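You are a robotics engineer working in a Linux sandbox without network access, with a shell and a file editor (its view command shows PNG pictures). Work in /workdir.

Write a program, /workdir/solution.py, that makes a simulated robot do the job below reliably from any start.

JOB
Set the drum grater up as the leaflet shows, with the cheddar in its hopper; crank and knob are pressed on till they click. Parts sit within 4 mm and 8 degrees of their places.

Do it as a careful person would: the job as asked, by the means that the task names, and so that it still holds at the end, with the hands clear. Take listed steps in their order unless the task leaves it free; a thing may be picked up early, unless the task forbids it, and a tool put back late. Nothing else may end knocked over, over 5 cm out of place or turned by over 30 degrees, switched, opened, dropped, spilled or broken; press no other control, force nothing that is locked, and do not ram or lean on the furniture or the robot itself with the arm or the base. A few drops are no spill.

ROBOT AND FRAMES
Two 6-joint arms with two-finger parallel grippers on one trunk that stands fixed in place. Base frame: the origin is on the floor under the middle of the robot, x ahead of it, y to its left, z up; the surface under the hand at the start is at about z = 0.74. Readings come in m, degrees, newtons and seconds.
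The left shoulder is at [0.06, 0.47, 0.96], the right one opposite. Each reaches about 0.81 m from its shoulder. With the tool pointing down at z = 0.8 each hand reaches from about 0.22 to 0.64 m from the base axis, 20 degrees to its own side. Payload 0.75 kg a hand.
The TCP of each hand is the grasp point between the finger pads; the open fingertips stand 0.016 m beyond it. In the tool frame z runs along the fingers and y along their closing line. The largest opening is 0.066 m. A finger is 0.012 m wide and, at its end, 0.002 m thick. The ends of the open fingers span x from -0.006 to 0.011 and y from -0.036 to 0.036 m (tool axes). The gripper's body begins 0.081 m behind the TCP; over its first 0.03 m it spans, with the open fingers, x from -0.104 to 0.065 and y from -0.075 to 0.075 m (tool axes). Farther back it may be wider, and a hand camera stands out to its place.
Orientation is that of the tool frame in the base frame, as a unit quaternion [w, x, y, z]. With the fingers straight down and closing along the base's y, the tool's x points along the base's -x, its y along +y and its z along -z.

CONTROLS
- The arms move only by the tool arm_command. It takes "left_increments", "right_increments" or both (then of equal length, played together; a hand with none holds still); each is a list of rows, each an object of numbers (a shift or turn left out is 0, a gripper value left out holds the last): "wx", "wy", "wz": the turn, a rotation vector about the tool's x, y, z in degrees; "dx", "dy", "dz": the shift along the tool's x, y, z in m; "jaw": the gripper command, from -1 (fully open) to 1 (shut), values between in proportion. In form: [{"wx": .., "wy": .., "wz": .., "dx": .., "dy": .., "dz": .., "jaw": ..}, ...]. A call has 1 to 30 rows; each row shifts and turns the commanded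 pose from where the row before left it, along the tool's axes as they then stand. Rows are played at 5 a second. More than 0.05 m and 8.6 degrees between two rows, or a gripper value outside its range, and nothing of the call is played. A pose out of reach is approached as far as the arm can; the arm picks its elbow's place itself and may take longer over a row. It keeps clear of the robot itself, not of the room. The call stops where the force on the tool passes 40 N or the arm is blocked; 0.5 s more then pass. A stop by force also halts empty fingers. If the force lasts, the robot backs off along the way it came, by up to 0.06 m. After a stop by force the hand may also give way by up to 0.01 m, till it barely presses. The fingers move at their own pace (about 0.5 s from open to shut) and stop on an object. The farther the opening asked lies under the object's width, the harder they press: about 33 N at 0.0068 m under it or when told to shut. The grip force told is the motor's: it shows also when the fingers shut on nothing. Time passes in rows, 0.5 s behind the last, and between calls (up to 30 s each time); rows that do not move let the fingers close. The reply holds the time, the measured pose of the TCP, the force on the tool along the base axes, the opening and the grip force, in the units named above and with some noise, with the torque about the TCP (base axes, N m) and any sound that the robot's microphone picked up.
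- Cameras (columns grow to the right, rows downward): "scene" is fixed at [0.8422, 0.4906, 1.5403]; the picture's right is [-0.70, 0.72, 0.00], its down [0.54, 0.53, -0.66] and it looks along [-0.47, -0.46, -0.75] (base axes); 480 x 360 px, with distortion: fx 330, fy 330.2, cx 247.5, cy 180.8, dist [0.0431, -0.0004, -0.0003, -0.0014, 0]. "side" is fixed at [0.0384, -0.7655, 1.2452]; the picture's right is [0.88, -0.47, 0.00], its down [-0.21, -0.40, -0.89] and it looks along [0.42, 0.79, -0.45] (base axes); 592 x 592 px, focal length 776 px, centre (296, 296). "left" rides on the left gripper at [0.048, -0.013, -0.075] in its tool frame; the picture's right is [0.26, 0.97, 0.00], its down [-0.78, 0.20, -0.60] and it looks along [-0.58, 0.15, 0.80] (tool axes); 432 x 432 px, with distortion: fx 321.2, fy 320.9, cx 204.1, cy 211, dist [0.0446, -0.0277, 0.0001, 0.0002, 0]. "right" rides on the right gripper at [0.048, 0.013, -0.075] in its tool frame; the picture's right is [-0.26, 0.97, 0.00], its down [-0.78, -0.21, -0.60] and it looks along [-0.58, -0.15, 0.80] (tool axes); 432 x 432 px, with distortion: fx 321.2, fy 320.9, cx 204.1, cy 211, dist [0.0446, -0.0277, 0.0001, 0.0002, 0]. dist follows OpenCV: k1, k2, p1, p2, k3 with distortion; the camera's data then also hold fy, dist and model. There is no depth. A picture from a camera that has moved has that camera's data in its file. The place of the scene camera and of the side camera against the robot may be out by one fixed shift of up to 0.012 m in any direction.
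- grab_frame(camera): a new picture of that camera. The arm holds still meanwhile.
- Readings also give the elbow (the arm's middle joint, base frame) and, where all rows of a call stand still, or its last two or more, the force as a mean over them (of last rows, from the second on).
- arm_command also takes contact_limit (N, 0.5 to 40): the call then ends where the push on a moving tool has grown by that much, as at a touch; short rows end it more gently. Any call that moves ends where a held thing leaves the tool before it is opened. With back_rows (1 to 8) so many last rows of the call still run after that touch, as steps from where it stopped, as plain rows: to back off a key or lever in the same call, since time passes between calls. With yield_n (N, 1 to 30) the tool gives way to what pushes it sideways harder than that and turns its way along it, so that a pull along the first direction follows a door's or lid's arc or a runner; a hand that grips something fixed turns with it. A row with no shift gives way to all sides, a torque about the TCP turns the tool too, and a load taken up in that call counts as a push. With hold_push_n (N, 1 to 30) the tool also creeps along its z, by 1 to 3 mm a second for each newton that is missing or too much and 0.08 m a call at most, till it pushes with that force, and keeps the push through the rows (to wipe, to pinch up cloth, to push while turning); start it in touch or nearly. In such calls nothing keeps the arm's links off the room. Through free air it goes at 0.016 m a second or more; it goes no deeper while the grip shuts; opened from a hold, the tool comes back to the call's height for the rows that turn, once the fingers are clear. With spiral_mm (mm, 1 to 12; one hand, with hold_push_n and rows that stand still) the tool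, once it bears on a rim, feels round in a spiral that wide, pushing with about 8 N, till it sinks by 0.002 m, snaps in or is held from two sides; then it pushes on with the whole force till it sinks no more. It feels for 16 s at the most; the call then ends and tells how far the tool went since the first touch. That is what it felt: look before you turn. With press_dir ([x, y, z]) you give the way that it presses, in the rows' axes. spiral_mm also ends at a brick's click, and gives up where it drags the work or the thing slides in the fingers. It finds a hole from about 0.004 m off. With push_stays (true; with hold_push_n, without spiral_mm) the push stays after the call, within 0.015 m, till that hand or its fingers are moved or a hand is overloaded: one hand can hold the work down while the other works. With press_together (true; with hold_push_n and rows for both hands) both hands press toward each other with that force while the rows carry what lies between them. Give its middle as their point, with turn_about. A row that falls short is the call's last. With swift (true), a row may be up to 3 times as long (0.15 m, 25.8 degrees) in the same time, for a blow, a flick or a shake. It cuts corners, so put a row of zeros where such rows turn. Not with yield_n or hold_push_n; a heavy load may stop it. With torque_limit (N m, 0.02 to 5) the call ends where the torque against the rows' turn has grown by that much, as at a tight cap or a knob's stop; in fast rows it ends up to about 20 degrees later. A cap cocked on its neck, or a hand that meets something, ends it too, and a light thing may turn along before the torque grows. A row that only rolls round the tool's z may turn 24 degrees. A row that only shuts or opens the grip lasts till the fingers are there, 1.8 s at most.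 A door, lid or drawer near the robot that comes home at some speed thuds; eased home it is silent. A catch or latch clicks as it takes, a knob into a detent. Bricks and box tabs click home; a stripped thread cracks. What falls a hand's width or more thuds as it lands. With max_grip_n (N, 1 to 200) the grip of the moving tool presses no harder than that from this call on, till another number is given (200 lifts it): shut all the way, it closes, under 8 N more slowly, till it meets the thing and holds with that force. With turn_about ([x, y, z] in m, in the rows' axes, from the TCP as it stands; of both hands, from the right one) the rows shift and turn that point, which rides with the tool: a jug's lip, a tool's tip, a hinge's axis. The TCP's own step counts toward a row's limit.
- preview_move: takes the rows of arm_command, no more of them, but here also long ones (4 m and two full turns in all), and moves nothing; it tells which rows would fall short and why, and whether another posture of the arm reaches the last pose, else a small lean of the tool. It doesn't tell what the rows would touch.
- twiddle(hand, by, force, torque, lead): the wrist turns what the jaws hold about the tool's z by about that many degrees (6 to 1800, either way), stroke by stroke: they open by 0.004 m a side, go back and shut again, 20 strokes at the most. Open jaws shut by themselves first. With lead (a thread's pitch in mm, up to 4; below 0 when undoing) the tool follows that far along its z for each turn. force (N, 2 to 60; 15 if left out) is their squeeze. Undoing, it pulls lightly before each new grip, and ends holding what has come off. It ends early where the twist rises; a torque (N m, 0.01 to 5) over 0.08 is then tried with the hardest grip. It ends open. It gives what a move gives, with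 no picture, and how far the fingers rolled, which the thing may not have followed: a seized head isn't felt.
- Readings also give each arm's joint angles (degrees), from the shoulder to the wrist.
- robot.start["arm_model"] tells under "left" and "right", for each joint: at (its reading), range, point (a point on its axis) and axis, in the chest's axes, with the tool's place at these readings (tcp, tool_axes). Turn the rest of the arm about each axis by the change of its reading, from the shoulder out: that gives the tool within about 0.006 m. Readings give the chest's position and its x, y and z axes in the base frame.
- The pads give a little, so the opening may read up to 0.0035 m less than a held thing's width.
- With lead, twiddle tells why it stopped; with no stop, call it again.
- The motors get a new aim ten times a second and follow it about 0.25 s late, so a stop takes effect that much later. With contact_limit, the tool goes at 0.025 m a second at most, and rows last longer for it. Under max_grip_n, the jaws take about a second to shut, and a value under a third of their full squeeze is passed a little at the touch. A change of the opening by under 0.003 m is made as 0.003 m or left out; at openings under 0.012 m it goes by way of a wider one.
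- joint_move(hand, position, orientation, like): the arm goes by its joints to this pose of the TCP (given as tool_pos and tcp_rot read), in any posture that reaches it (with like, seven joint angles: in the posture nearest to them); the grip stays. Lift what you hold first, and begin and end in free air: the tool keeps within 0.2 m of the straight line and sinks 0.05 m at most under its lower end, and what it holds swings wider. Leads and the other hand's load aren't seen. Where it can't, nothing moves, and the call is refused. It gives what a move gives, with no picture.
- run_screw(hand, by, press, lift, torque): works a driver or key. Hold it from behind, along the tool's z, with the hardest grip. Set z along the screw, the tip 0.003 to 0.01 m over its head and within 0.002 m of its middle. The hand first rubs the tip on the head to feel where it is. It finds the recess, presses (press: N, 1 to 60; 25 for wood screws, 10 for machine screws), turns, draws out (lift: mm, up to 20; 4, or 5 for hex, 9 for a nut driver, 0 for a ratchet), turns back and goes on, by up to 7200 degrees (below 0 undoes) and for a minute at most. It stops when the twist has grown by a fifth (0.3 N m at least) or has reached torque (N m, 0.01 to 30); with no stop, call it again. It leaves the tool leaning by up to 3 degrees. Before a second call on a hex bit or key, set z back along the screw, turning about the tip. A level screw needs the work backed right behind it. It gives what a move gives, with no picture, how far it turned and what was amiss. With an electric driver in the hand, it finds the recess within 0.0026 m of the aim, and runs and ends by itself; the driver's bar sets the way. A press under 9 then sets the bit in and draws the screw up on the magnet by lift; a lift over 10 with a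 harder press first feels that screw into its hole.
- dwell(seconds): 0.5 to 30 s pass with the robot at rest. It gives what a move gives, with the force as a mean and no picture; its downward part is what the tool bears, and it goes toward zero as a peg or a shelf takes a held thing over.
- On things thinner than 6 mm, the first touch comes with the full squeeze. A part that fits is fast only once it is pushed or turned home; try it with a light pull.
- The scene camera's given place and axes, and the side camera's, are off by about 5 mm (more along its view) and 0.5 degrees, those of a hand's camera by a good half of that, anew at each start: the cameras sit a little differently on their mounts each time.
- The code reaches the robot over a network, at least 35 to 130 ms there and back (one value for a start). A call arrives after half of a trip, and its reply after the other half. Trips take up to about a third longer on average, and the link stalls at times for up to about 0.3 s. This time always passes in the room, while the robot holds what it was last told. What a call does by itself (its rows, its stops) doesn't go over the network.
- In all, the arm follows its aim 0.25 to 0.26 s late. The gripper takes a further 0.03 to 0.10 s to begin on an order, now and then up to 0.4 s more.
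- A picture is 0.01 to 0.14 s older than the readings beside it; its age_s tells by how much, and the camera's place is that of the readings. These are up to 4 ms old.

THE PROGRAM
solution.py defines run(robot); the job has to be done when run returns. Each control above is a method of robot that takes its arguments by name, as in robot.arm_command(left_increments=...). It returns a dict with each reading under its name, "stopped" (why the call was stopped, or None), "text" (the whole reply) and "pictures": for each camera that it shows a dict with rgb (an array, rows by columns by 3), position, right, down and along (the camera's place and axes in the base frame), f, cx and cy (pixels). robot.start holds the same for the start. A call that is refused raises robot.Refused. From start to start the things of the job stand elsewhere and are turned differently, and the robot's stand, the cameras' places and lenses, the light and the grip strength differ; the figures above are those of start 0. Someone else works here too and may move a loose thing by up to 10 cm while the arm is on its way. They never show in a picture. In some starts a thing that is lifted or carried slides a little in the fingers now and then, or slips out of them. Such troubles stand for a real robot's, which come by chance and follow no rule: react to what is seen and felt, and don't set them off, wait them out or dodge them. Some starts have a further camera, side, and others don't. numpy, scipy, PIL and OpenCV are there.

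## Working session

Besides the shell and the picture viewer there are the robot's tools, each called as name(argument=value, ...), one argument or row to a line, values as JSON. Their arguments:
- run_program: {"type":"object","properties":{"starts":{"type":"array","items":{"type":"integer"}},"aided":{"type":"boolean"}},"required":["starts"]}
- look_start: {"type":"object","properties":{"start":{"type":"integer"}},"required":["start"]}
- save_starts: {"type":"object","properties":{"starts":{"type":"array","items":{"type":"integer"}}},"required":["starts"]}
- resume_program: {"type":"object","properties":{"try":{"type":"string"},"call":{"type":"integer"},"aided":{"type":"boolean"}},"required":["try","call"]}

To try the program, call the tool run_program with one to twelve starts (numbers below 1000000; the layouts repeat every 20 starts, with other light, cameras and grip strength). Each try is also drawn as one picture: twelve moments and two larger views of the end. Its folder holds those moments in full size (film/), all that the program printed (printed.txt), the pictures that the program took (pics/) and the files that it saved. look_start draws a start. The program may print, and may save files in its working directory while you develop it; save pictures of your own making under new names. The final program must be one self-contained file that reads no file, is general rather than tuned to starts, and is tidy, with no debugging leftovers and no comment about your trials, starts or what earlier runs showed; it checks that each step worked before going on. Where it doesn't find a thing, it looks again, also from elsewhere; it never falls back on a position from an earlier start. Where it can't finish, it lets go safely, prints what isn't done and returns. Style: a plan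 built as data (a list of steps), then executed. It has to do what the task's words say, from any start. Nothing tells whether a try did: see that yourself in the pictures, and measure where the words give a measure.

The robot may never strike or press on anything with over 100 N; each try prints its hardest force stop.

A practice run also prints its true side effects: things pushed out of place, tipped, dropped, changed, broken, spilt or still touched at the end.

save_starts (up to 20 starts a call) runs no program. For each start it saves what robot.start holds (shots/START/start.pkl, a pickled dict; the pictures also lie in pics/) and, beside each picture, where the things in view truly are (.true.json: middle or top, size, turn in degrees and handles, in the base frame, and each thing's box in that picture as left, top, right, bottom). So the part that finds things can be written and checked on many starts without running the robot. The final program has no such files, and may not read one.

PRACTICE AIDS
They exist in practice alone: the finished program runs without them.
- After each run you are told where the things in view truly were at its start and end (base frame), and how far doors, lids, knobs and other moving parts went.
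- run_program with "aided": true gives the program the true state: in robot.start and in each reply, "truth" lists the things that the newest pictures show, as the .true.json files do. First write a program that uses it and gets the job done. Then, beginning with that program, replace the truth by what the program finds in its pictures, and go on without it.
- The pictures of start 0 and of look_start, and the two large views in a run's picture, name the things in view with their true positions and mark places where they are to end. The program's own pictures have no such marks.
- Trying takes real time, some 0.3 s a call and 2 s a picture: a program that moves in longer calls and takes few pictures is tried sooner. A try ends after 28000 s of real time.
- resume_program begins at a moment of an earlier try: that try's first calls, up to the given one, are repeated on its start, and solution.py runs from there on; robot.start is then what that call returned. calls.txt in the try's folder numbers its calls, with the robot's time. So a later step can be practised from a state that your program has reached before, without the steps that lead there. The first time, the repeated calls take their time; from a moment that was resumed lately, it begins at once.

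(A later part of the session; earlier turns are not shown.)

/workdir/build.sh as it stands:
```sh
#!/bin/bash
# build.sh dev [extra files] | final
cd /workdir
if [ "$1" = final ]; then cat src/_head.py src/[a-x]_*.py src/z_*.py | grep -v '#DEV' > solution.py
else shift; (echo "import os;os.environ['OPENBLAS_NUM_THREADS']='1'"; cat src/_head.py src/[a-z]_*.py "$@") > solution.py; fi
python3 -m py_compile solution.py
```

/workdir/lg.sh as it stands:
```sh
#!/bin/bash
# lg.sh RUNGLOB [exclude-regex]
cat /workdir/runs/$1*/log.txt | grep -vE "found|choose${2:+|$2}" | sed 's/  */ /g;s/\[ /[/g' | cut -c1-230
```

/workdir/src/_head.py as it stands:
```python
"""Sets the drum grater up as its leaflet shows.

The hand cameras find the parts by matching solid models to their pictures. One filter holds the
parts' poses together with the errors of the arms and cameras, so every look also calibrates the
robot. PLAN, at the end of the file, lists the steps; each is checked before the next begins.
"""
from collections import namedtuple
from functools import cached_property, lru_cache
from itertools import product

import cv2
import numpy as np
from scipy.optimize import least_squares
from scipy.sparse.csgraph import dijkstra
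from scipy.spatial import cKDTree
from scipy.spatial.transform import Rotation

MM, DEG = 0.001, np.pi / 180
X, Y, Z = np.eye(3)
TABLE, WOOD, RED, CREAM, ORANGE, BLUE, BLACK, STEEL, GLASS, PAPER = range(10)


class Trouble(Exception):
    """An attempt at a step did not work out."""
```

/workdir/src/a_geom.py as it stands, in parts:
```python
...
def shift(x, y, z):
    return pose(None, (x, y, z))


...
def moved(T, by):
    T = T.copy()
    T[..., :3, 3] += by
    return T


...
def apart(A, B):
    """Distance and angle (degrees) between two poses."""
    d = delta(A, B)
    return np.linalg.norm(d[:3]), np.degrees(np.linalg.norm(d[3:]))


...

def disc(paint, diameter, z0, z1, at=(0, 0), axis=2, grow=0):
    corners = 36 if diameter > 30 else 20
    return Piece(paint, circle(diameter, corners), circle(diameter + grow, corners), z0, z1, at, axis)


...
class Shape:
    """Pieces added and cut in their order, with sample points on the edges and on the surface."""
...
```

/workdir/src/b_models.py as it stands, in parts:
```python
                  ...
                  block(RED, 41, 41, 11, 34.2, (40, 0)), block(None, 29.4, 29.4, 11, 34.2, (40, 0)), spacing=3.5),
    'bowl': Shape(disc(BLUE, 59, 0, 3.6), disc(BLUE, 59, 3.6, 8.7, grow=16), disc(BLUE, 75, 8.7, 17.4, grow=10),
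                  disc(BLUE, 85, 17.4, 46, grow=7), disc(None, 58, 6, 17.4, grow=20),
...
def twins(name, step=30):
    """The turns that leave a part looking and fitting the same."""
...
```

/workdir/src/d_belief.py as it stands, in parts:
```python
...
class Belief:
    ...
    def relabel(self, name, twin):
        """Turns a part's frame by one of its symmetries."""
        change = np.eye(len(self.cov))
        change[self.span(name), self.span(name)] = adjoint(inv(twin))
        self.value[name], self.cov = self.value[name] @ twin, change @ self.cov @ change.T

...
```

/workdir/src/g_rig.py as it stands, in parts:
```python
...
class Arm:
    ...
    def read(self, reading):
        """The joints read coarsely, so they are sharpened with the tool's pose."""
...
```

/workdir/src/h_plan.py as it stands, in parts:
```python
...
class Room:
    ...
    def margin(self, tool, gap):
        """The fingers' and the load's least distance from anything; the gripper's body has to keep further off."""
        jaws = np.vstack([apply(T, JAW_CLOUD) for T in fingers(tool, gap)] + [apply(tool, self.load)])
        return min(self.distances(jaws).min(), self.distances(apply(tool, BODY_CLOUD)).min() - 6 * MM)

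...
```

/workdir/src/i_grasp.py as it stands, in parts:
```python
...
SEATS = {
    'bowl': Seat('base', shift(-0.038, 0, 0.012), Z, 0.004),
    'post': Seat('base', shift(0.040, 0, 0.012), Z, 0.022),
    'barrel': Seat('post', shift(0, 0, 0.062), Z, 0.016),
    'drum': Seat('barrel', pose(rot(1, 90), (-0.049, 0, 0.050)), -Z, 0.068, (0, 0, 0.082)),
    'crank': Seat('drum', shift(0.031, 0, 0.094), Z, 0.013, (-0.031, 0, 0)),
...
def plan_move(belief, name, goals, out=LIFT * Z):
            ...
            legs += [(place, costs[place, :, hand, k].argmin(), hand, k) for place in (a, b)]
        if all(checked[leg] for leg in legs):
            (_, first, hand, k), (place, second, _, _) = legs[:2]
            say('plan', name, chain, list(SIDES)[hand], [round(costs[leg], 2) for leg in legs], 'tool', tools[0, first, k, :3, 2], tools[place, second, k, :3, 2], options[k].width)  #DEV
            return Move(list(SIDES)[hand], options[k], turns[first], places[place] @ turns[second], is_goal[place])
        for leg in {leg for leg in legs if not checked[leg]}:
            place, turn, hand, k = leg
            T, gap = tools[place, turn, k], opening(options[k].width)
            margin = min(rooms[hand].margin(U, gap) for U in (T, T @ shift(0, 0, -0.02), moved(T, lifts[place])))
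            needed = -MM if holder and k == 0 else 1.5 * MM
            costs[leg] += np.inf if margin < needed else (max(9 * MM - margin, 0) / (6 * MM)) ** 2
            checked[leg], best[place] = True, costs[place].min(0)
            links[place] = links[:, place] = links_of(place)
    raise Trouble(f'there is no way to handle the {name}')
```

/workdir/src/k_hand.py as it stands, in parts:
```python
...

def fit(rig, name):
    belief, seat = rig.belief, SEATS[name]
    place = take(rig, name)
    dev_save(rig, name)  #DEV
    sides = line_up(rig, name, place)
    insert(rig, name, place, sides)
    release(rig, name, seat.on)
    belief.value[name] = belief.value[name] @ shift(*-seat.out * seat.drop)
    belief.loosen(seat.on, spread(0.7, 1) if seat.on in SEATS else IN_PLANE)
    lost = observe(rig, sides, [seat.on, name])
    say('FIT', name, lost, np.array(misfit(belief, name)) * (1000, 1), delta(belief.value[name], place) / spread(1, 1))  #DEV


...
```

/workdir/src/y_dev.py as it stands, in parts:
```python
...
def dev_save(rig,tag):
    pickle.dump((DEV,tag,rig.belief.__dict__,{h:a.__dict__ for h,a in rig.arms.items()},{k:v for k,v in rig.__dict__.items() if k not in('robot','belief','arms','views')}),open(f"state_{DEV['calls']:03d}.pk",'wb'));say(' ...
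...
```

```bash
cd /workdir; ./lg.sh 014 | head -120
```

```text
survey set() bowl[0.7 1.2 -0.3] tilt 0.6/0 cheddar[0.2 -0.6 0. ] tilt 0.4/0 drum[0.1 1.6 0.2] tilt 91.3/91 crank[-0.6 0.1 0.2] tilt 89.0/90 barrel[-0.2 0.8 -0.1] tilt 0.1/0 pusher[0.1 -1.1 1.2] tilt 0.2/0 knob[-0.1 -1. -0.1] tilt 
== state base call 23 t 47.6 cpu 34 wall 70
BASE off 0.12619187445952745 15.558856885482147
stroke left 9 9 [0.13 -0.48 -0.87] [-125.24 -15.49 0. 0. 0. -15.56]
 bearings left:0.91/38
 track base 0.66/236 rival 0.66 [0.39 0.59] [-0.02 -0.01 0.02 -0. 0. -0.03] [2.13 0.11]
 observe 25 ['left'] lost [] base[-0.1 2.5 2.5] tilt 0.1/0
 steer [1.85 0.58 -1.04 -0.02 -0.02 0.18]
 steer [-0.47 0.78 -0.82 -0.09 -0.59 0.2 ]
 drag [-125.24 -17.66 -0. -0. 0. -15.66] [-1.02 -0.03 0.05] [0. 0.01 -0. -0.22 0.14 -0.04] [0.57 -0.52 0.1 0.3 0.13 -0.02] [4.9 -4. 0.1]
 drag [-123.52 -18.49 -0. 0. 0. -15.59] [-0.71 0.49 0.55] [0.74 -0.61 1.08 0.04 0.65 -0.7 ] [-32.55 25.54 7.23 -4.57 -6.02 1.47] [29.1 -20.5 0.1]
 drag [-118.06 -20.73 -0. 0. 0. -14.45] [-0.89 0.75 0.97] [1.31 -0.6 1.02 -0.2 0.85 0.06] [-30.21 20.8 7.54 -3.22 -5.47 1.59] [27.9 -17.5 -0.3]
 drag [-110.19 -22.33 -0. 0. 0. -13.07] [-1.23 0.54 1.29] [1.53 -0.5 0.97 0.27 0.61 0.14] [-28.08 18.34 6.08 -3.27 -5.09 1.44] [27.1 -15.1 -0.3]
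 drag [-101.23 -21.99 -0. 0. 0. -11.83] [-1.43 0.52 1.57] [1.56 -0.4 0.83 0.43 0.67 0.19] [-23.19 14.36 5.03 -2.66 -4.06 1.13] [29.2 -15.2 1.3]
 drag [-94.07 -21.46 -0. 0. 0. -10.7 ] [-1.38 0.49 1.98] [1.68 -0.52 1.06 0.77 0.69 0.08] [-28.58 19.35 6.1 -3.9 -5.03 1.31] [26.3 -12.9 -0.3]
 drag [-85.28 -20.66 -0. 0. 0. -9.38] [-1.29 0.56 2.12] [1.77 -0.53 1.03 0.55 0.53 0.5 ] [-27.63 17.96 6.27 -3.37 -4.97 1.5 ] [26.5 -16.5 -2.5]
 drag [-77.99 -20.46 -0. 0. 0. -9.1 ] [-1.44 0.69 2.3 ] [1.91 -0.44 0.85 0.63 0.93 -0.12] [-22.55 13.54 5.39 -2.69 -3.75 0.94] [28.4 -12.3 0.1]
 drag [-70.43 -19.34 -0. 0. 0. -7.79] [-1.41 0.69 2.38] [2.07 -0.6 1.19 0.66 0.47 0.11] [-30.51 20.29 6.82 -4.01 -5.55 1.61] [26.2 -9.3 -0.2]
 drag [-61.36 -17.92 -0. 0. 0. -6.69] [-1.54 0.61 2.75] [1.94 -0.45 0.93 0.95 0.7 -0.04] [-23.68 15.25 5.05 -3.41 -4.03 1.03] [27.4 -12.6 -0.3]
 drag [-54.1 -16.45 -0. 0. 0. -5.84] [-1.64 0.91 2.83] [2.15 -0.48 0.93 0.35 0.67 0.46] [-23.72 13.81 6.09 -2.37 -4.17 1.35] [25.8 -9.7 -0.4]
 drag [-46.47 -14.81 -0. 0. 0. -4.81] [-1.46 1.05 3.01] [2.25 -0.52 0.93 0.09 0.65 0.84] [-23.61 13.12 6.87 -1.83 -4.2 1.52] [26.4 -12. -0.7]
 drag [-39.11 -13.28 -0. 0. 0. -4.15] [-1.76 1.01 3.38] [2.23 -0.43 0.84 0.55 0.89 0.31] [-21.04 11.76 5.44 -2.22 -3.48 1.05] [22.6 -8. -0.1]
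 drag [-31.86 -11.15 -0. 0. 0. -3.23] [-1.66 1.14 3.38] [2.38 -0.54 1.03 0.35 0.6 0.49] [-25.12 15.21 6.76 -2.61 -4.48 1.5 ] [20. -6.7 0.5]
 drag [-23.69 -8.85 -0. 0. 0. -2.27] [-1.63 1.07 3.57] [2.32 -0.53 1.03 0.65 0.52 0.28] [-24.92 16.12 6.15 -3.22 -4.42 1.4 ] [23.2 -7.7 0.4]
 drag [-14.36 -6.18 -0. 0. 0. -1.32] [-1.83 0.96 3.77] [2.14 -0.39 0.84 0.98 0.53 0.01] [-20.52 13.15 4.06 -3.22 -3.47 0.97] [23.4 -9.4 0.5]
 drag [-9.05 -3.74 -0. 0. 0. -0.86] [-1.87 1.18 3.82] [2.49 -0.48 0.97 0.49 0.42 0.4 ] [-23.54 14.3 5.78 -2.72 -4.24 1.43] [20.2 -6. 0.2]
 drag [-1.85 -1.46 -0. 0. 0. -0.04] [-1.64 1.37 3.93] [2.4 -0.37 0.62 -0.18 0.5 1.18] [-16.87 6.14 5.73 -0.11 -3.05 1.34] [23.6 -10. -0.5]
 bearings left board:0.90/16 right board:0.97/9 crank:0.92/6 barrel:0.48/9 left:0.97/36
 track base 0.76/147 rival 0.75 [0.65 0.66] [2.16 -0.14 0.01 0. 0. -4.38] [0.11 0.08]
 base base[-0.2 1.8 1.6] tilt 0.0/0
BASE off 0.004101184656438957 4.292813930912564
== state bowl call 51 t 121.5 cpu 36 wall 122
 bearings left board:0.95/7 left:0.97/72
 track bowl 0.71/146 rival 0.71 [0.6 0.66] [0.04 0.13 0.96 0.16 -0.81 -0.73] [0.65 6.64]
 examine 55 bowl True bowl[-0. 1.3 0.1] tilt 0.1/0
plan bowl [(0), (1)] left [(1.5), (1.5)] tool [0.12 -0.01 -0.99] [0.08 -0.09 -0.99] 0.0035
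 bearings left board:0.96/11 left:0.88/34
 track bowl 0.58/49 rival 0.63 [0.56 0.67] [0.03 0.37 -0. 0.09 -0.07 0.2 ] [2.61 4.17]
 observe 57 ['left'] lost [] bowl[0.5 2.1 -2.1] tilt 2.8/0
 steer [-0.56 -0.93 0.96 -0.05 0.05 -0.06]
 gripped bowl 0.0022 0.0035
 bearings left board:0.96/9 left:0.80/14
 track bowl 0.61/35 rival 0.66 [0.54 0.56] [-0.31 2.99 0.18 0.68 -0.21 0.77] [0.16 1.42]
 observe 62 ['left'] lost [] bowl[0.5 2.8 -2.9] tilt 2.4/2
plan bowl [(0), (1)] left [(0.0), (1.5)] tool [0.16 -0.03 -0.99] [0.07 -0.1 -0.99] 0.0022
== state bowl call 62 t 147.3 cpu 37 wall 145
 bearings left board:0.80/6 drum:0.83/8 barrel:0.72/40 left:0.83/14 right:0.77/36
 track base 0.74/133 rival 0.72 [0.21 0.41] [-0.39 -0.05 0.03 0. -0. -0.03] [1.46 0.42]
 track bowl 0.65/91 rival 0.62 [0.26 0.47] [-0.65 0.07 2.56 0.21 0.35 -0.02] [1.16 5.45]
 observe 66 ['left', 'right'] lost [] base[-1.1 1.9 1.8] tilt 0.1/0 bowl[-0.5 1.7 -0.3] tilt 0.6/1
 bearings left board:0.83/5 drum:0.83/11 barrel:0.77/49 left:0.80/14 right:0.79/36
 track base 0.70/121 rival 0.70 [0.47 0.52] [0.1 0.09 0.09 0.02 -0.04 0.07] [0.22 0.14]
 track bowl 0.51/88 rival 0.70 [0.31 0.61] [-0.17 -0.6 -1.54 0.58 0.33 -0.29] [4.77 1.06]
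 observe 69 ['left', 'right'] lost [] base[-1. 2.1 1.6] tilt 0.2/0 bowl[-0.5 2.6 -0.2] tilt 0.7/1
 steer [0.15 0.82 7.28 -0.84 0.18 1.57]
 steer [-2.75 0.24 4.3 -1.28 0.84 0.54]
 steer [-1.63 0.29 2.31 -1.37 0.54 0.32]
 steer [0.06 0.27 0.18 -1.35 0.11 0.21]
 advance bowl 0.002 [-0.82 -0.92 0.01 -0.13 0.2 -0.02] [1.1 -0.6 5.1]
 advance bowl 0.002 [-0.58 -0.82 -0.61 0.02 0.17 0.21] [-0.6 2.3 6.3]
 bearings left board:0.89/14 drum:0.81/11 barrel:0.73/86 left:0.89/34 right:0.81/36
 track base 0.76/112 rival 0.75 [0.64 0.64] [0.28 0.06 0.01 0.03 -0.02 -0.06] [0.06 0.09]
 track bowl 0.65/100 rival 0.65 [0.63 0.68] [-0.07 -0.22 0.39 0.08 -0.28 -0.47] [0.13 1.38]
 observe 79 ['left', 'right'] lost [] base[-0.7 2.1 1.7] tilt 0.2/0 bowl[-0.4 2.2 -0.1] tilt 0.6/0
FIT bowl [] [0.97 0.52] [-0.22 0.92 -0.29 0.32 0.03 -0.4 ]
== state post call 79 t 175.1 cpu 40 wall 182
 bearings left board:0.83/5 right board:0.96/43 cheddar:0.89/50 drum:0.75/20 crank:0.79/29 barrel:0.75/38 pusher:0.92/14 knob:0.83/53 hopper:0.58/98 base:0.73/41 bowl:0.82/21 right:0.93/72
 track post 0.87/131 rival 0.87 [0.76 0.78] [-0.19 0.41 0.58 0.36 0.49 -0.04] [0.03 0.04]
 examine 84 post True post[0.5 -0.2 0.2] tilt 0.0/0
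plan post [(0), (1)] right [(1.5), (1.5)] tool [0.17 0.04 -0.98] [0.02 0.18 -0.98] 0.032
 bearings right board:0.98/16 cheddar:0.90/31 crank:0.76/14 hopper:0.49/24 right:0.97/38
 track post 0.87/85 rival 0.88 [0.77 0.8 ] [0.06 0.04 0.01 0.02 -0.01 0.09] [0.26 0.26]
 observe 86 ['right'] lost [] post[0.6 -0.2 0.2] tilt 0.0/0
 steer [1.65 -0.26 1.58 0.18 0.37 -0.14]
 steer [0.13 0.18 1.32 0.07 0.01 -0.1 ]
 steer [0.09 0.19 1.32 0.07 -0. -0.13]
 steer [0.05 0.13 1.33 0.09 -0. -0.14]
 gripped post 0.031 0.032
 bearings right board:0.99/5 cheddar:0.91/29 crank:0.97/6 hopper:0.43/20 right:0.96/24
 track post 0.87/102 rival 0.87 [0.74 0.74] [0.33 -0.23 0.27 -0.22 -0.17 -0.3 ] [0.01 0.01]
 observe 95 ['right'] lost [] post[0.8 -0.3 0.5] tilt 0.0/0
plan post [(0), (1)] right [(0.0), (1.5)] tool [0.16 0.05 -0.99] [0.01 0.17 -0.98] 0.031
== state post call 95 t 206.5 cpu 43 wall 209
 bearings left board:0.87/11 right board:0.84/28 cheddar:0.77/1 crank:0.80/6 barrel:0.74/76 pusher:0.92/1 hopper:0.56/45 left:0.79/36 right:0.92/24
 track base 0.85/99 rival 0.84 [0.41 0.46] [-0.09 -0.43 0.33 -0.04 0.01 -0.01] [0.51 0.15]
 track post 0.86/144 rival 0.86 [0.86 0.85] [-0.21 -0.07 0.16 0.05 0.06 0.12] [0.02 0.06]
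 observe 100 ['left', 'right'] lost [] base[-0.8 1.5 1.8] tilt 0.3/0 post[-0.5 -0. 0.8] tilt 0.1/0
 bearings left board:0.83/11 right board:0.83/27 crank:0.92/3 barrel:0.72/62 knob:0.85/5 hopper:0.55/44 left:0.77/36 right:0.91/24
 track base 0.84/99 rival 0.83 [0.45 0.5 ] [-0.07 -0.02 0.01 -0.02 0.01 -0.05] [0.33 0.4 ]
 track post 0.87/141 rival 0.87 [0.87 0.88] [0.02 0.01 0.01 -0.01 0.01 0.03] [0.02 0.01]
 observe 103 ['left', 'right'] lost [] base[-0.8 1.4 2. ] tilt 0.2/0 post[-0.5 0.6 0.3] tilt 0.4/1
 steer [-0. -1.3 1.37 -0.43 0.11 0.18]
 steer [-0.28 1.65 -0.09 0.17 0.15 -0.31]
 steer [0.6 -0.27 -0.01 -0.25 0. 0.17]
 advance post 0.002 [0.39 -0.02 -2.79 0.08 -0.04 -0.15] [2.8 3.1 4.2]
 advance post 0.002 [0.18 -0.17 0.16 -0.09 -0. -0.07] [1.7 2. 9.5]
 bearings left board:0.86/26 right board:0.86/30 cheddar:0.78/6 crank:0.82/20 barrel:0.76/81 pusher:0.89/0 knob:0.86/9 hopper:0.57/46 left:0.81/36 right:0.92/39
 track base 0.84/88 rival 0.83 [0.56 0.54] [0.01 -0.14 0.03 -0.01 -0.01 -0.01] [0.19 0.03]
 track post 0.85/108 rival 0.85 [0.78 0.79] [-0.21 -0.41 -0.07 -0.14 0.36 0.18] [0.09 0.04]
 observe 112 ['left', 'right'] lost [] base[-0.7 1.2 2. ] tilt 0.2/0 post[-0.5 0.1 0.9] tilt 0.2/0
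FIT post [] [0.63 0.36] [0.3 -0.36 0.26 -0.36 0.06 -0. ]
== state barrel call 112 t 235.9 cpu 46 wall 244
 bearings left board:0.84/34 drum:0.75/86 base:0.72/29 bowl:0.54/13 left:0.71/72
 track barrel 0.80/244 rival 0.80 [0.63 0.61] [-0.15 -0.46 -0.09 -0.31 0.01 -0.17] [0.58 0.52]
 examine 117 barrel True barrel[-0.4 0.9 0.3] tilt 0.1/0
plan barrel [(0), (1)] left [(1.52), (1.52)] tool [0.07 -0.33 -0.94] [0.34 -0.02 -0.94] 0.048
 bearings left board:0.95/30 drum:0.76/87 left:0.95/36
 track barrel 0.71/159 rival 0.72 [0.67 0.74] [0.15 -0.07 0.03 -0.02 -0.01 -0.08] [1.09 0.51]
 observe 120 ['left'] lost [] barrel[-0.3 0.9 0.3] tilt 0.1/0
 steer [-1.22 0.5 1.51 -0.36 -0.13 0.17]
 steer [-0.22 -0.16 -0.23 -0.07 0.05 0.19]
 gripped barrel 0.0477 0.048
 bearings left board:0.96/15 drum:0.72/51 left:0.90/25
 track barrel 0.66/210 rival 0.66 [0.61 0.61] [-1.52 -0.68 1.09 -0.61 0.93 -0.21] [0.04 0.01]
 observe 126 ['left'] lost [] barrel[-1.6 1.1 0.6] tilt 1.2/0
plan barrel [(0), (1)] left [(0.0), (1.54)] tool [0.07 -0.33 -0.94] [0.33 -0.01 -0.94] 0.0477
== state barrel call 126 t 275.1 cpu 49 wall 278
 bearings left board:0.90/15 right board:0.92/6 drum:0.61/28 crank:0.89/25 knob:0.82/5 base:0.75/62 bowl:0.60/52 left:0.85/25 right:0.81/36
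 track post 0.82/44 rival 0.80 [0.64 0.64] [0.12 0.03 0.06 -0.02 -0.06 -0. ] [0.37 0.47]
 track barrel 0.74/285 rival 0.73 [0.52 0.57] [5.14 0.42 -3.46 0.43 -3.43 -0.01] [0.34 0.18]
```

```bash
cd /workdir && ./lg.sh 014 bearings | sed -n '/state barrel call 126/,$p' | head -52; ls runs/014*/ | head -70 | tr '\n' ' '
```

```text
== state barrel call 126 t 275.1 cpu 49 wall 278
 track post 0.82/44 rival 0.80 [0.64 0.64] [0.12 0.03 0.06 -0.02 -0.06 -0. ] [0.37 0.47]
 track barrel 0.74/285 rival 0.73 [0.52 0.57] [5.14 0.42 -3.46 0.43 -3.43 -0.01] [0.34 0.18]
 observe 131 ['left', 'right'] lost [] post[-0.5 -0.1 1. ] tilt 0.0/0 barrel[-0.6 0.8 1.5] tilt 3.5/3
 track post 0.85/37 rival 0.86 [0.66 0.69] [0.08 0.04 -0.02 0.04 -0.05 0.01] [0.43 0.38]
 track barrel 0.74/291 rival 0.74 [0.52 0.55] [0.2 -0.05 -0.46 0.13 -0.04 -0.04] [0.13 0.05]
 observe 134 ['left', 'right'] lost [] post[-0.4 -0. 1. ] tilt 0.1/0 barrel[-0.8 0.1 0.6] tilt 0.3/1
 steer [0.47 0.79 -0.43 0.26 0.03 -0.08]
 advance barrel 0.002 [-0.48 -0.35 -2.11 0.01 0.1 0.06] [2.2 -4.3 5.7]
 advance barrel 0.002 [-1.2 1.52 0.09 0.2 0.36 -0.03] [4. -7.3 9.3]
 track post 0.93/15 rival 0.95 [0.5 0.53] [0.46 -0.16 -0.12 0.02 -0.16 0.09] [1.42 2.79]
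 track barrel 0.77/263 rival 0.77 [0.62 0.63] [-0.45 0.87 -0.37 0.19 0.21 -0.03] [0.1 0.07]
 observe 141 ['left', 'right'] lost [] post[-0. 1. 0.8] tilt 0.3/0 barrel[-0.8 0.8 0.9] tilt 0.3/0
FIT barrel [] [0.84 0.3 ] [-0.45 0.76 -0.02 -0.22 -0.01 -0.12]
== state drum call 141 t 305.4 cpu 52 wall 317
 track drum 0.77/172 rival 0.77 [0.63 0.63] [-0.1 -0.07 0.01 -0.04 0.03 -0.03] [0.08 2.35]
 examine 145 drum True drum[-0.7 1.2 0.3] tilt 90.8/91
plan drum [(0), (1)] left [(1.7), (2.9)] tool [0.14 0.5 -0.86] [0.5 -0.04 -0.86] 0.05
 track drum 0.82/93 rival 0.83 [0.69 0.81] [-0.09 -0.03 0.11 -0. -0.25 0.03] [0.88 0.65]
 observe 147 ['left'] lost [] drum[-0.5 1.1 0.9] tilt 91.2/91
 steer [-1.01 -0.24 0.04 0.1 0.08 0.12]
 gripped drum 0.049 0.05
 track drum 0.77/129 rival 0.76 [0.69 0.72] [0.36 0.04 0.12 -0.2 0.9 -0.45] [0.04 0.36]
 observe 152 ['left'] lost [] drum[-0.9 0.7 0.9] tilt 91.1/91
plan drum [(0), (1)] left [(0.0), (2.92)] tool [0.15 0.5 -0.85] [0.51 -0.04 -0.86] 0.049
== state drum call 152 t 328.7 cpu 54 wall 339
 track barrel 0.80/143 rival 0.79 [0.5 0.56] [0.11 -0.17 -0.03 -0.09 -0.13 -0.01] [0.4 0.4]
 track drum 0.78/181 rival 0.78 [0.53 0.51] [-0.08 -0.02 -0.1 1.01 0.07 -0. ] [0.08 2.66]
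 observe 156 ['left', 'right'] lost [] barrel[-0.9 0.7 0.8] tilt 0.4/0 drum[-0.4 0.7 1.3] tilt 90.4/90
 track barrel 0.81/136 rival 0.81 [0.56 0.61] [-0. -0.11 -0.05 -0.07 -0.04 -0. ] [0.29 0.25]
 track drum 0.79/175 rival 0.79 [0.61 0.59] [-0.05 -0.06 -0.13 0.62 -0.04 0.01] [0.06 1.9 ]
 observe 159 ['left', 'right'] lost [] barrel[-0.9 0.7 0.7] tilt 0.4/0 drum[-0.2 -0.1 0.7] tilt 90.4/90
 steer [0.03 3.62 1.24 0.04 0.03 1.19]
 steer [0.25 -0.32 0.45 0.49 -0.67 1.26]
 advance drum 0.002 [0.01 -0.23 1.57 0.13 0.01 -0.2 ] [14.1 -25.3 -3.8]
 advance drum 0.002 [-3.79 19.95 -14.96 2.43 0.39 1.09] [18.6 -20.7 3.3]
 advance drum 0.005 [-5.63 18.75 -15.1 2.52 0.72 0.96] [17.8 -13.8 13.3]
 advance drum 0.009000000000000001 [-5.69 19.33 -13.59 2.81 0.73 0.64] [15.2 -7.8 11.6]
 steer [-2.6 1.52 -10.21 0.98 0.95 0.62]
 steer [-3.57 0.96 -6.1 0.16 0.98 0.06]
 steer [-4.2 0.89 -5.89 -0.07 -0.13 -0.46]
 steer [-4. 0.73 -4.64 -0.56 -0.04 -0.31]
 steer [-3.52 0.51 -3.73 -0.72 -0.02 -0.23]
 advance drum 0.002 [-3.05 -1.65 -4.58 0.53 0.43 0.1 ] [14.2 -25.8 -4.1]
 track barrel 0.65/141 rival 0.81 [0.36 0.63] [2.37 -1.17 -0.29 -0.41 -0.13 1.93] [1.01 0.32]
 track drum 0.83/174 rival 0.82 [0.6 0.6] [-0.01 0.05 -1.57 0.76 2.3 -0. ] [0.11 1.34]
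 observe 174 ['left', 'right'] lost [] barrel[-0.6 0.3 0.7] tilt 0.5/0 drum[-0.7 0.5 0.6] tilt 88.6/89
 steer [3.47 1.77 5.98 -0.51 -0.19 0.43]
 steer [2.6 -0.21 4.49 -1.91 -0.87 1.07]
 steer [1.36 -0.51 3.26 -1.73 -0.68 0.94]
 steer [0.55 -0.09 2.56 -1.21 -0.94 0.45]
 steer [0.28 -0.23 1.98 -0.93 -0.95 0.36]
025_obs_base.jpg 025_obs_base.pk 051_base.jpg 051_base.pk 055_examine_bowl.jpg 055_examine_bowl.pk 057_obs_bowl.jpg 057_obs_bowl.pk 062_obs_bowl.jpg 062_obs_bowl.pk 066_obs_base_bowl.jpg 066_obs_base_bowl.pk 069_obs_base_bowl.jpg 069_obs_base_bowl.pk 079_obs_base_bowl.jpg 079_obs_base_bowl.pk 084_examine_post.jpg 084_examine_post.pk 086_obs_post.jpg 086_obs_post.pk 095_obs_post.jpg 095_obs_post.pk 100_obs_base_post.jpg 100_obs_base_post.pk 103_obs_base_post.jpg 103_obs_base_post.pk 112_obs_base_post.jpg 112_obs_base_post.pk 117_examine_barrel.jpg 117_examine_barrel.pk 120_obs_barrel.jpg 120_obs_barrel.pk 126_obs_barrel.jpg 126_obs_barrel.pk 131_obs_post_barrel.jpg 131_obs_post_barrel.pk 134_obs_post_barrel.jpg 134_obs_post_barrel.pk 141_obs_post_barrel.jpg 141_obs_post_barrel.pk 145_examine_drum.jpg 145_examine_drum.pk 147_obs_drum.jpg 147_obs_drum.pk 152_obs_drum.jpg 152_obs_drum.pk 156_obs_barrel_drum.jpg 156_obs_barrel_drum.pk 159_obs_barrel_drum.jpg 159_obs_barrel_drum.pk 174_obs_barrel_drum.jpg 174_obs_barrel_drum.pk 195_obs_barrel_drum.jpg 195_obs_barrel_drum.pk 208_obs_barrel_drum.jpg 208_obs_barrel_drum.pk 227_obs_barrel_drum.jpg 227_obs_barrel_drum.pk 242_obs_barrel_drum.jpg 242_obs_barrel_drum.pk calls.txt film film.png log.pk log.txt pics printed.txt solution.py state_023.pk state_051.pk 
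```

View /workdir/runs/014_start15/103_obs_base_post.jpg

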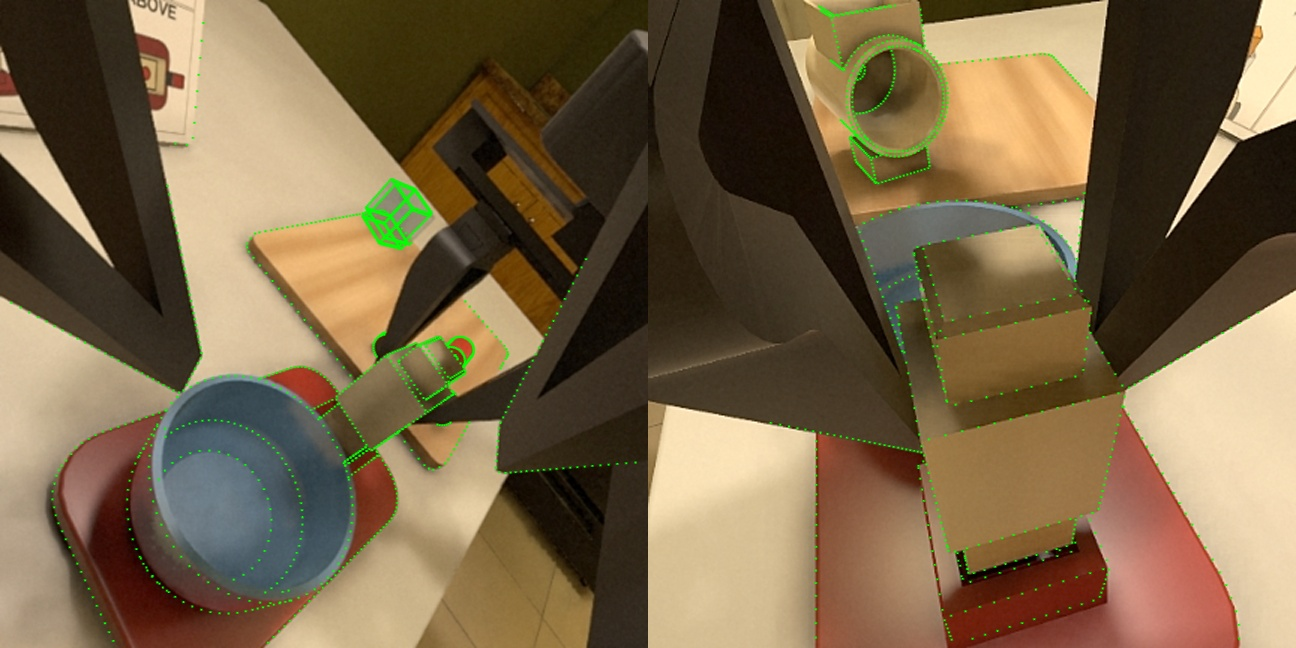

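View /workdir/runs/014_start15/055_examine_bowl.jpg

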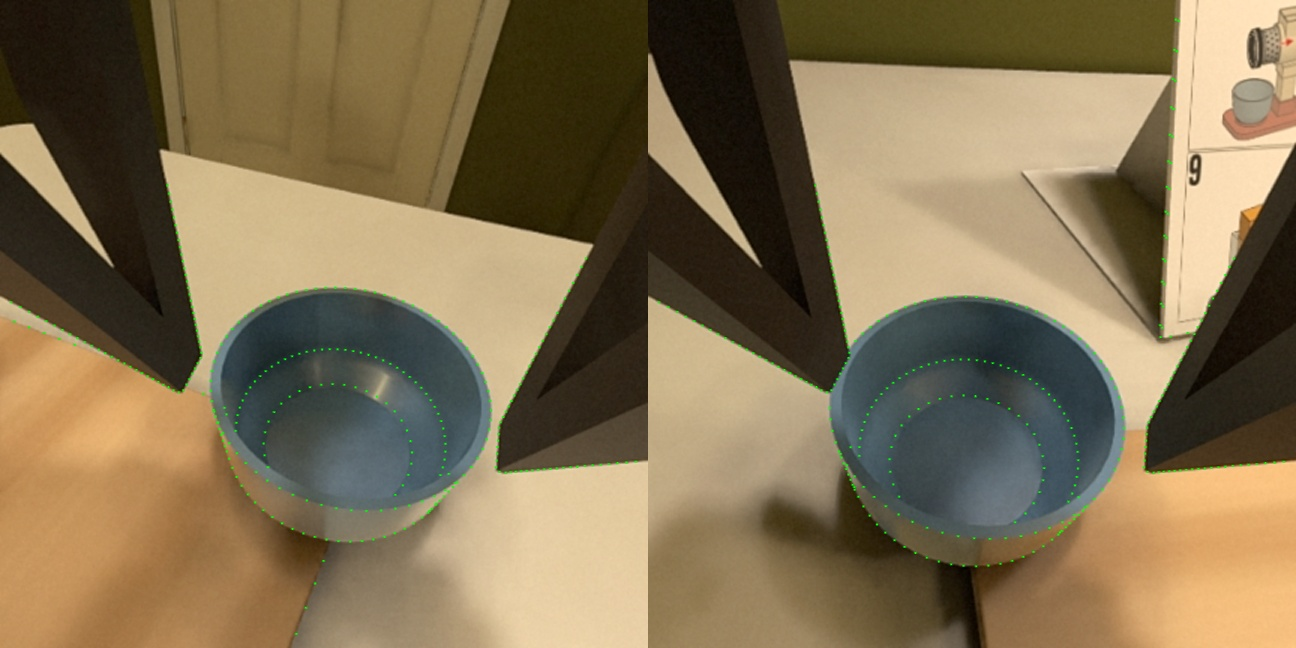

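```bash
cd /workdir && cat fitdim.py; python3 -c "
import pickle
for t in pickle.load(open('sv/15/start.pk','rb'))['truth']: print(t['name'],t['size'])"
```

```text
from dev import *
def edgepts(pieces,src):
    a=np.vstack([np.vstack([p.low,p.high,p.low]) for p in pieces]);b=np.vstack([np.vstack([np.roll(p.low,-1,0),np.roll(p.high,-1,0),p.high]) for p in pieces])
    return a[src[0]]+(b-a)[src[0]]*src[1][:,None]
def fitdims(sets,MOD,D,rounds=3,sd=2,widths=(2.5,1.5)):
    keys=list(D);D0=dict(D);K=len(keys);mk=lambda n,D:eval(MOD[n],{**globals(),**D})
    for r in range(rounds):
        dE={}
        for n in MOD:
            S=SHAPES[n]=Shape(*mk(n,D),spacing=SHAPES[n].spacing/MM);dE[n]=np.array([(edgepts(mk(n,{**D,k:D[k]+.01}),S.src)-S.edge)/.01 for k in keys])
        HH=np.eye(K)/sd**2;bb=np.array([D0[k]-D[k] for k in keys])/sd**2;mt={}
        for b,V,names in sets():
            refine(b,V,names,widths,learn=False);N=len(b.cov);H=np.zeros((N+K,N+K));g=np.zeros(N+K)
            for v in V:
                for t in traces_in(b,v,names,1.2):
                    fit=t.strength*np.exp(-t.place**2/2/1.2**2);w=t.weight/(fit.sum(1)+.1)*0.3;J=np.c_[t.rows@t.chain,np.zeros((len(w),K))]
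                    mt.setdefault(t.name,[]).append((fit.max(1)@t.weight,t.size))
                    if t.name in MOD:
                        R=(inv(b.pose(v.camera,v.stances))@b.pose(t.name,v.stances))[:3,:3];J[:,N:]=np.einsum('ni,kni->nk',t.rows[:,:3]@R,dE[t.name][:,t.index])
                    H+=J.T@(J*(w*fit.sum(1))[:,None]);g+=J.T@(w*(fit*t.place).sum(1))
            G=H[N:,:N]@np.linalg.solve(np.eye(N)+b.cov@H[:N,:N],b.cov);HH+=H[N:,N:]-G@H[:N,N:];bb+=g[N:]-G@g[:N]
        x=np.linalg.solve(HH,bb)*1.4
        for k,d in zip(keys,x):D[k]+=d
        print(', '.join(f'{k}={D[k]:.1f}' for k in keys),{n:round(float(np.sum(a,0)[0]/np.sum(a,0)[1]),2) for n,a in mt.items() if n in MOD},flush=True)
    print('sd',np.sqrt(np.diag(np.linalg.inv(HH))))
if __name__=='__main__':
    def sets():
        for s in (0,2,3,4,6,9,13,14,17,19):
            _,V,TR=loadsv(s);b=pickle.load(open(f'sv/{s}/belief.pkl','rb'));b.cov=b.cov*20
            for n in b.things:
                if n not in SLABS: b.loosen(n,spread(1,1));ground(b,n)
            if 'leaflet' in TR: W=inv(align(b,TR));t=TR['leaflet'];b.add('leaflet',W@pose(rot(2,t['yaw']+90),(*t['centre'][:2],.74)),spread((1,1,.1),(.01,.01,.4)))
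            yield b,V,b.things+list(SIDES)
    B='[plate(WOOD,oL,oL-40,12,o0,o1)]'
    fitdims(sets,{'left board':B,'right board':B,'leaflet':'[wedge(PAPER,(l0,l0+2,-lw,lw,lz),(l1,l1+2,-lw,lw,lt))]',
      'base':'[plate(RED,bL,bW,25,b0,b1),disc(RED,ro,b1,rh,(rx,0)),disc(None,ri,b1,rh,(rx,0)),block(RED,so,so,b1,sh,(sx,0)),block(None,si,si,b1,sh,(sx,0))]',
      'bowl':'[disc(BLUE,59,0,3.6),disc(BLUE,59,3.6,8.7,grow=16),disc(BLUE,75,8.7,17.4,grow=10),disc(BLUE,85,17.4,wh,grow=wo-85),disc(None,wf,wz,17.4,grow=78-wf),disc(None,78,17.4,wh,grow=wi-78)]'},
      dict(oL=269,o0=.5,o1=11.5,l0=-96,l1=54,lw=210,lz=2,lt=264,bL=179.5,bW=111.5,b0=.5,b1=11.5,ro=69,ri=63.5,rh=16,rx=-38,so=40,si=30,sh=34,sx=40,wh=46,wo=92,wf=58,wz=6,wi=85.5),4)
grater base [0.18, 0.112, 0.034]
grater post [0.032, 0.032, 0.078]
grater barrel [0.078, 0.06, 0.092]
grating drum [0.056, 0.056, 0.107]
grater hopper [0.046, 0.046, 0.052]
cheddar block [0.032, 0.032, 0.042]
grater pusher [0.044, 0.044, 0.06]
small blue bowl [0.091, 0.091, 0.046]
grater crank [0.086, 0.024, 0.03]
grater knob [0.024, 0.024, 0.033]
prep board [0.27, 0.23, 0.012]
prep board [0.27, 0.23, 0.02]
grater leaflet [0.42, 0.193, 0.265]
```

```bash
cd /workdir && cat > ed.py <<'E'
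def sub(f,*pairs):
    p='/workdir/src/'+[x for x in __import__('os').listdir('/workdir/src') if x.startswith(f)][0];s=open(p).read()
    for a,b in zip(pairs[::2],pairs[1::2]):
        assert s.count(a)==1,(s.count(a),a);s=s.replace(a,b)
    open(p,'w').write(s)
def cut(f,a,b,new):
    p='/workdir/src/'+[x for x in __import__('os').listdir('/workdir/src') if x.startswith(f)][0];s=open(p).read()
    i=s.index(a);j=s.index(b,i+1) if b else len(s);open(p,'w').write(s[:i]+new+s[j:])
E
python3 - <<'E'
from ed import *
sub('a_',"def disc(paint, diameter, z0, z1, at=(0, 0), axis=2, grow=0):","def disc(paint, diameter, z0, z1, at=(0, 0), axis=2, grow=0, soft=False):","corners), z0, z1, at, axis)","corners), z0, z1, at, axis, soft)")
cut('b_',"    'bowl': Shape","    'post'","""    'bowl': Shape(disc(BLUE, 59, 0, 3.6), disc(BLUE, 59, 3.6, 8.7, grow=16, soft=True),
                  disc(BLUE, 75, 8.7, 17.4, grow=10, soft=True), disc(BLUE, 85, 17.4, 46, grow=7),
                  disc(None, 58, 6, 17.4, grow=20, soft=True), disc(None, 78, 17.4, 46, grow=7.5),
                  disc(None, 82, 36, 60), spacing=3.5),
""")
sub('i_',"""            margin = min(rooms[hand].margin(U, gap) for U in (T, T @ shift(0, 0, -0.02), moved(T, lifts[place])))
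""","""            margin = min(rooms[hand].margin(T, options[k].width),
                         *(rooms[hand].margin(U, gap) for U in (T, T @ shift(0, 0, -0.02), moved(T, lifts[place]))))
""")
sub('k_',"""    belief.value[name] = belief.value[name] @ shift(*-seat.out * seat.drop)
""","""    belief.value[name] = moved(belief.value[name], -seat.drop * Z)
    square_up(belief, name)
""","def fit(rig, name):\n    belief, seat = rig.belief, SEATS[name]\n",'''def square_up(belief, name):
    """Of the frames that a seated part may be given, takes the one of its seat."""
    belief.relabel(name, min(twins(name), key=lambda twin: apart(belief.value[name] @ twin, SEATS[name].pose)[1]))


def fit(rig, name):
    belief, seat = rig.belief, SEATS[name]
    if seat.on in SEATS: square_up(belief, seat.on)  #DEV
''',"    dev_save(rig, name)  #DEV\n","    dev_save(rig, name)  #DEV\n")
E
echo /workdir/runs/014_start15/state_112.pk > resume.txt; ./build.sh dev; sed -n 110,114p runs/014*/calls.txt | cut -c1-100
```

```text
110 235.9 s arm_command
111 236.0 s grab_frame
112 236.2 s grab_frame
113 242.7 s arm_command
114 242.8 s grab_frame
```

resume_program(
  try="014_start15",
  call=112,
  aided=true,
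)

```text
start 15: the program ran to its end; ended at 364 s after 59 calls; force stops 0; side effects: none; picture: runs/015_start15/film.png
truly, at the start (base frame, m): grater base middle [0.492, 0.047, 0.757], turned -74.0 degrees; grater post middle [0.433, -0.193, 0.791], turned -165.0 degrees; grater barrel middle [0.38, 0.258, 0.798], turned 102.0 degrees; grating drum middle [0.394, 0.38, 0.779], turned 82.0 degrees; grater hopper middle [0.523, -0.297, 0.778], turned 165.0 degrees; cheddar block middle [0.428, -0.26, 0.773], turned -178.0 degrees; grater pusher middle [0.448, -0.321, 0.782], turned 93.0 degrees; small blue bowl middle [0.567, 0.441, 0.775], turned 171.0 degrees; grater crank middle [0.371, -0.145, 0.764], turned 5.0 degrees; grater knob middle [0.365, -0.227, 0.764], turned 5.0 degrees; prep board middle [0.432, -0.23, 0.746], turned -85.0 degrees; prep board middle [0.445, 0.325, 0.75], turned -98.0 degrees; grater leaflet middle [0.725, 0.108, 0.873], turned -87.0 degrees
truly, at the end (base frame, m): grater base middle [0.371, 0.03, 0.757], turned -94.0 degrees; grater post middle [0.368, -0.009, 0.791], turned -94.0 degrees; grater barrel middle [0.368, -0.014, 0.86], turned -94.0 degrees; grating drum middle [0.368, -0.014, 0.863], turned 177.0 degrees; grater hopper middle [0.523, -0.297, 0.778], turned 165.0 degrees; cheddar block middle [0.428, -0.26, 0.773], turned -178.0 degrees; grater pusher middle [0.448, -0.321, 0.782], turned 93.0 degrees; small blue bowl middle [0.374, 0.068, 0.775], turned 138.0 degrees; grater crank middle [0.371, -0.145, 0.764], turned 5.0 degrees; grater knob middle [0.365, -0.227, 0.764], turned 5.0 degrees; prep board middle [0.445, 0.325, 0.75], turned -98.0 degrees; prep board middle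 [0.432, -0.23, 0.746], turned -85.0 degrees; grater leaflet middle [0.725, 0.108, 0.873], turned -87.0 degrees
```

```bash
cd /workdir; ./lg.sh 015 'bearings|track' | head -70
```

```text
== state barrel call 112 t 235.9 cpu 1 wall 169
 examine 117 barrel True barrel[-0.5 0.8 0.3] tilt 0.1/0
plan barrel [(0), (1)] left [(1.51), (1.51)] tool [-0.07 0.33 -0.94] [-0.03 -0.34 -0.94] 0.048
 observe 120 ['left'] lost [] barrel[-0.3 0.9 0.8] tilt 0.5/0
 steer [0.65 -0.39 1.17 -0.02 0.08 -0.08]
 gripped barrel 0.0477 0.048
 observe 125 ['left'] lost [] barrel[-0.6 0.7 0.8] tilt 0.4/1
plan barrel [(0), (1)] left [(0.0), (1.51)] tool [-0.07 0.33 -0.94] [-0.04 -0.34 -0.94] 0.0477
== state barrel call 125 t 272.3 cpu 4 wall 198
 observe 130 ['left', 'right'] lost [] post[-0.5 -0.1 0.9] tilt 0.1/0 barrel[-0.9 0.1 1.1] tilt 1.5/1
 observe 133 ['left', 'right'] lost [] post[-0.5 -0.1 0.9] tilt 0.1/0 barrel[-0.3 0.9 1.2] tilt 0.5/0
 steer [-0.01 -0.42 1.79 -0.12 -0.39 0.16]
 advance barrel 0.002 [0.24 0.74 -1.48 0.18 -0.11 -0.29] [0.4 -0.3 4.7]
 advance barrel 0.002 [0.6 0.52 0.36 0.27 -0.35 -0. ] [3.8 -3.1 8.3]
 observe 140 ['left', 'right'] lost [] post[-0.3 -0.3 0.7] tilt 0.3/0 barrel[-0.1 0. 0.9] tilt 0.2/0
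FIT barrel [] [0.67 0.14] [-0.12 -0.6 0.05 -0.07 -0.05 0.03]
== state drum call 140 t 300.1 cpu 7 wall 229
 examine 144 drum True drum[-0.8 1.2 0.4] tilt 90.8/91
plan drum [(0), (1)] left [(1.57), (3.21)] tool [-0.07 -0.76 -0.65] [-0.06 -0.76 -0.64] 0.058
 observe 147 ['left'] lost [] drum[-0.7 0.6 -0.6] tilt 91.5/91
 steer [0.66 1.49 0.88 -0.18 -0.04 -0.09]
 steer [-0.2 0.38 0.03 0.32 -0.03 0.03]
 gripped drum 0.057 0.058
 observe 153 ['left'] lost [] drum[-1. 1.7 0.6] tilt 90.0/91
plan drum [(0), (1)] left [(0.0), (3.62)] tool [-0.01 -0.76 -0.65] [-0.04 -0.75 -0.66] 0.057
== state drum call 153 t 334.6 cpu 10 wall 254
 observe 157 ['left', 'right'] lost [] barrel[-0.2 0.1 0.7] tilt 0.2/0 drum[-0.9 0.4 0.5] tilt 90.4/91
 observe 160 ['left', 'right'] lost [] barrel[-0.3 0.2 0.6] tilt 0.2/0 drum[-0.4 0.8 0.4] tilt 90.7/91
 steer [0.23 -0.73 2.25 0.48 0.17 -0.29]
 steer [-0.3 -0.78 2.4 0.57 -0.28 -0.7 ]
 steer [0.07 -0.44 2.14 0.49 -0.24 -0.84]
 steer [0.2 0.95 0.14 0.22 0.53 0.07]
 steer [-0.31 -0.04 0.66 0.49 0.36 -0.04]
 advance drum 0.002 [-0.69 -1.87 2.17 -0.29 -0.08 0.12] [-11.1 9.2 1.8]
 advance drum 0.002 [-0.96 -0.55 2.13 -0.15 -0.21 0.12] [-11.5 11.2 3.8]
 observe 171 ['left', 'right'] lost [] barrel[-0.5 0.8 0.1] tilt 0.1/0 drum[-0. 0.3 0.5] tilt 89.3/90
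FIT drum [] [0.8 0.87] [0.05 0.26 -1.44 90.2 -0.53 0.84]
== state crank call 171 t 363.9 cpu 13 wall 285
```

View /workdir/runs/015_start15/171_obs_barrel_drum.jpg

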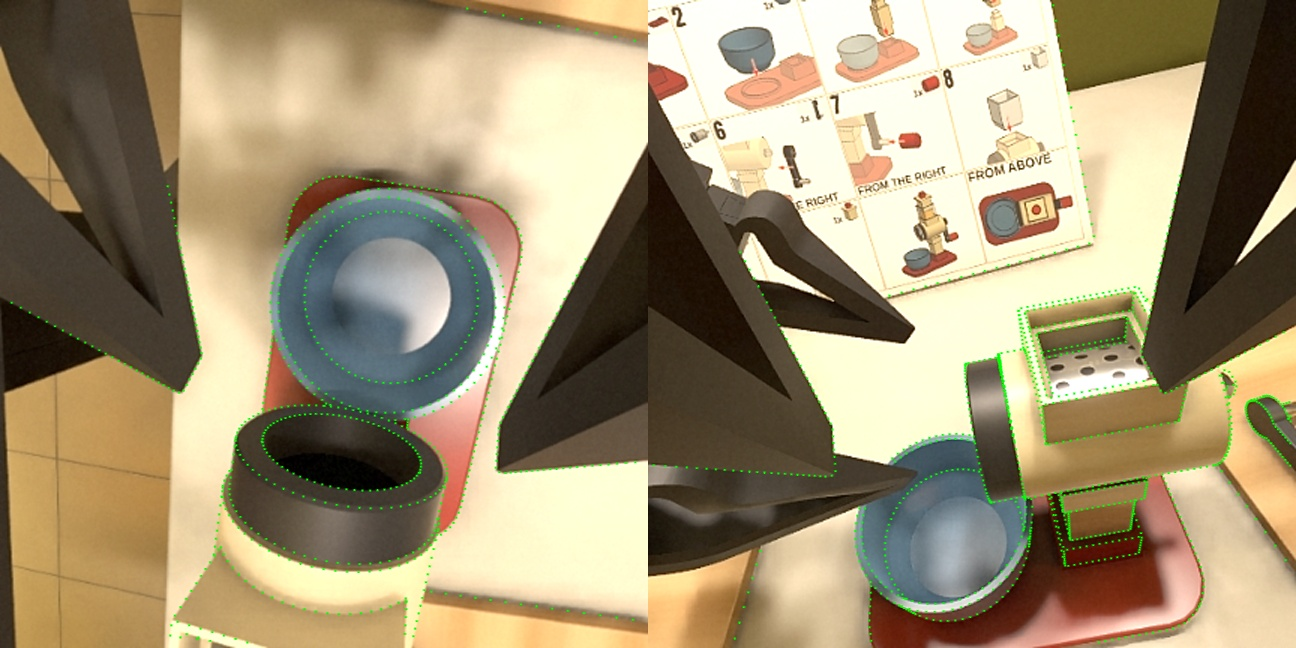

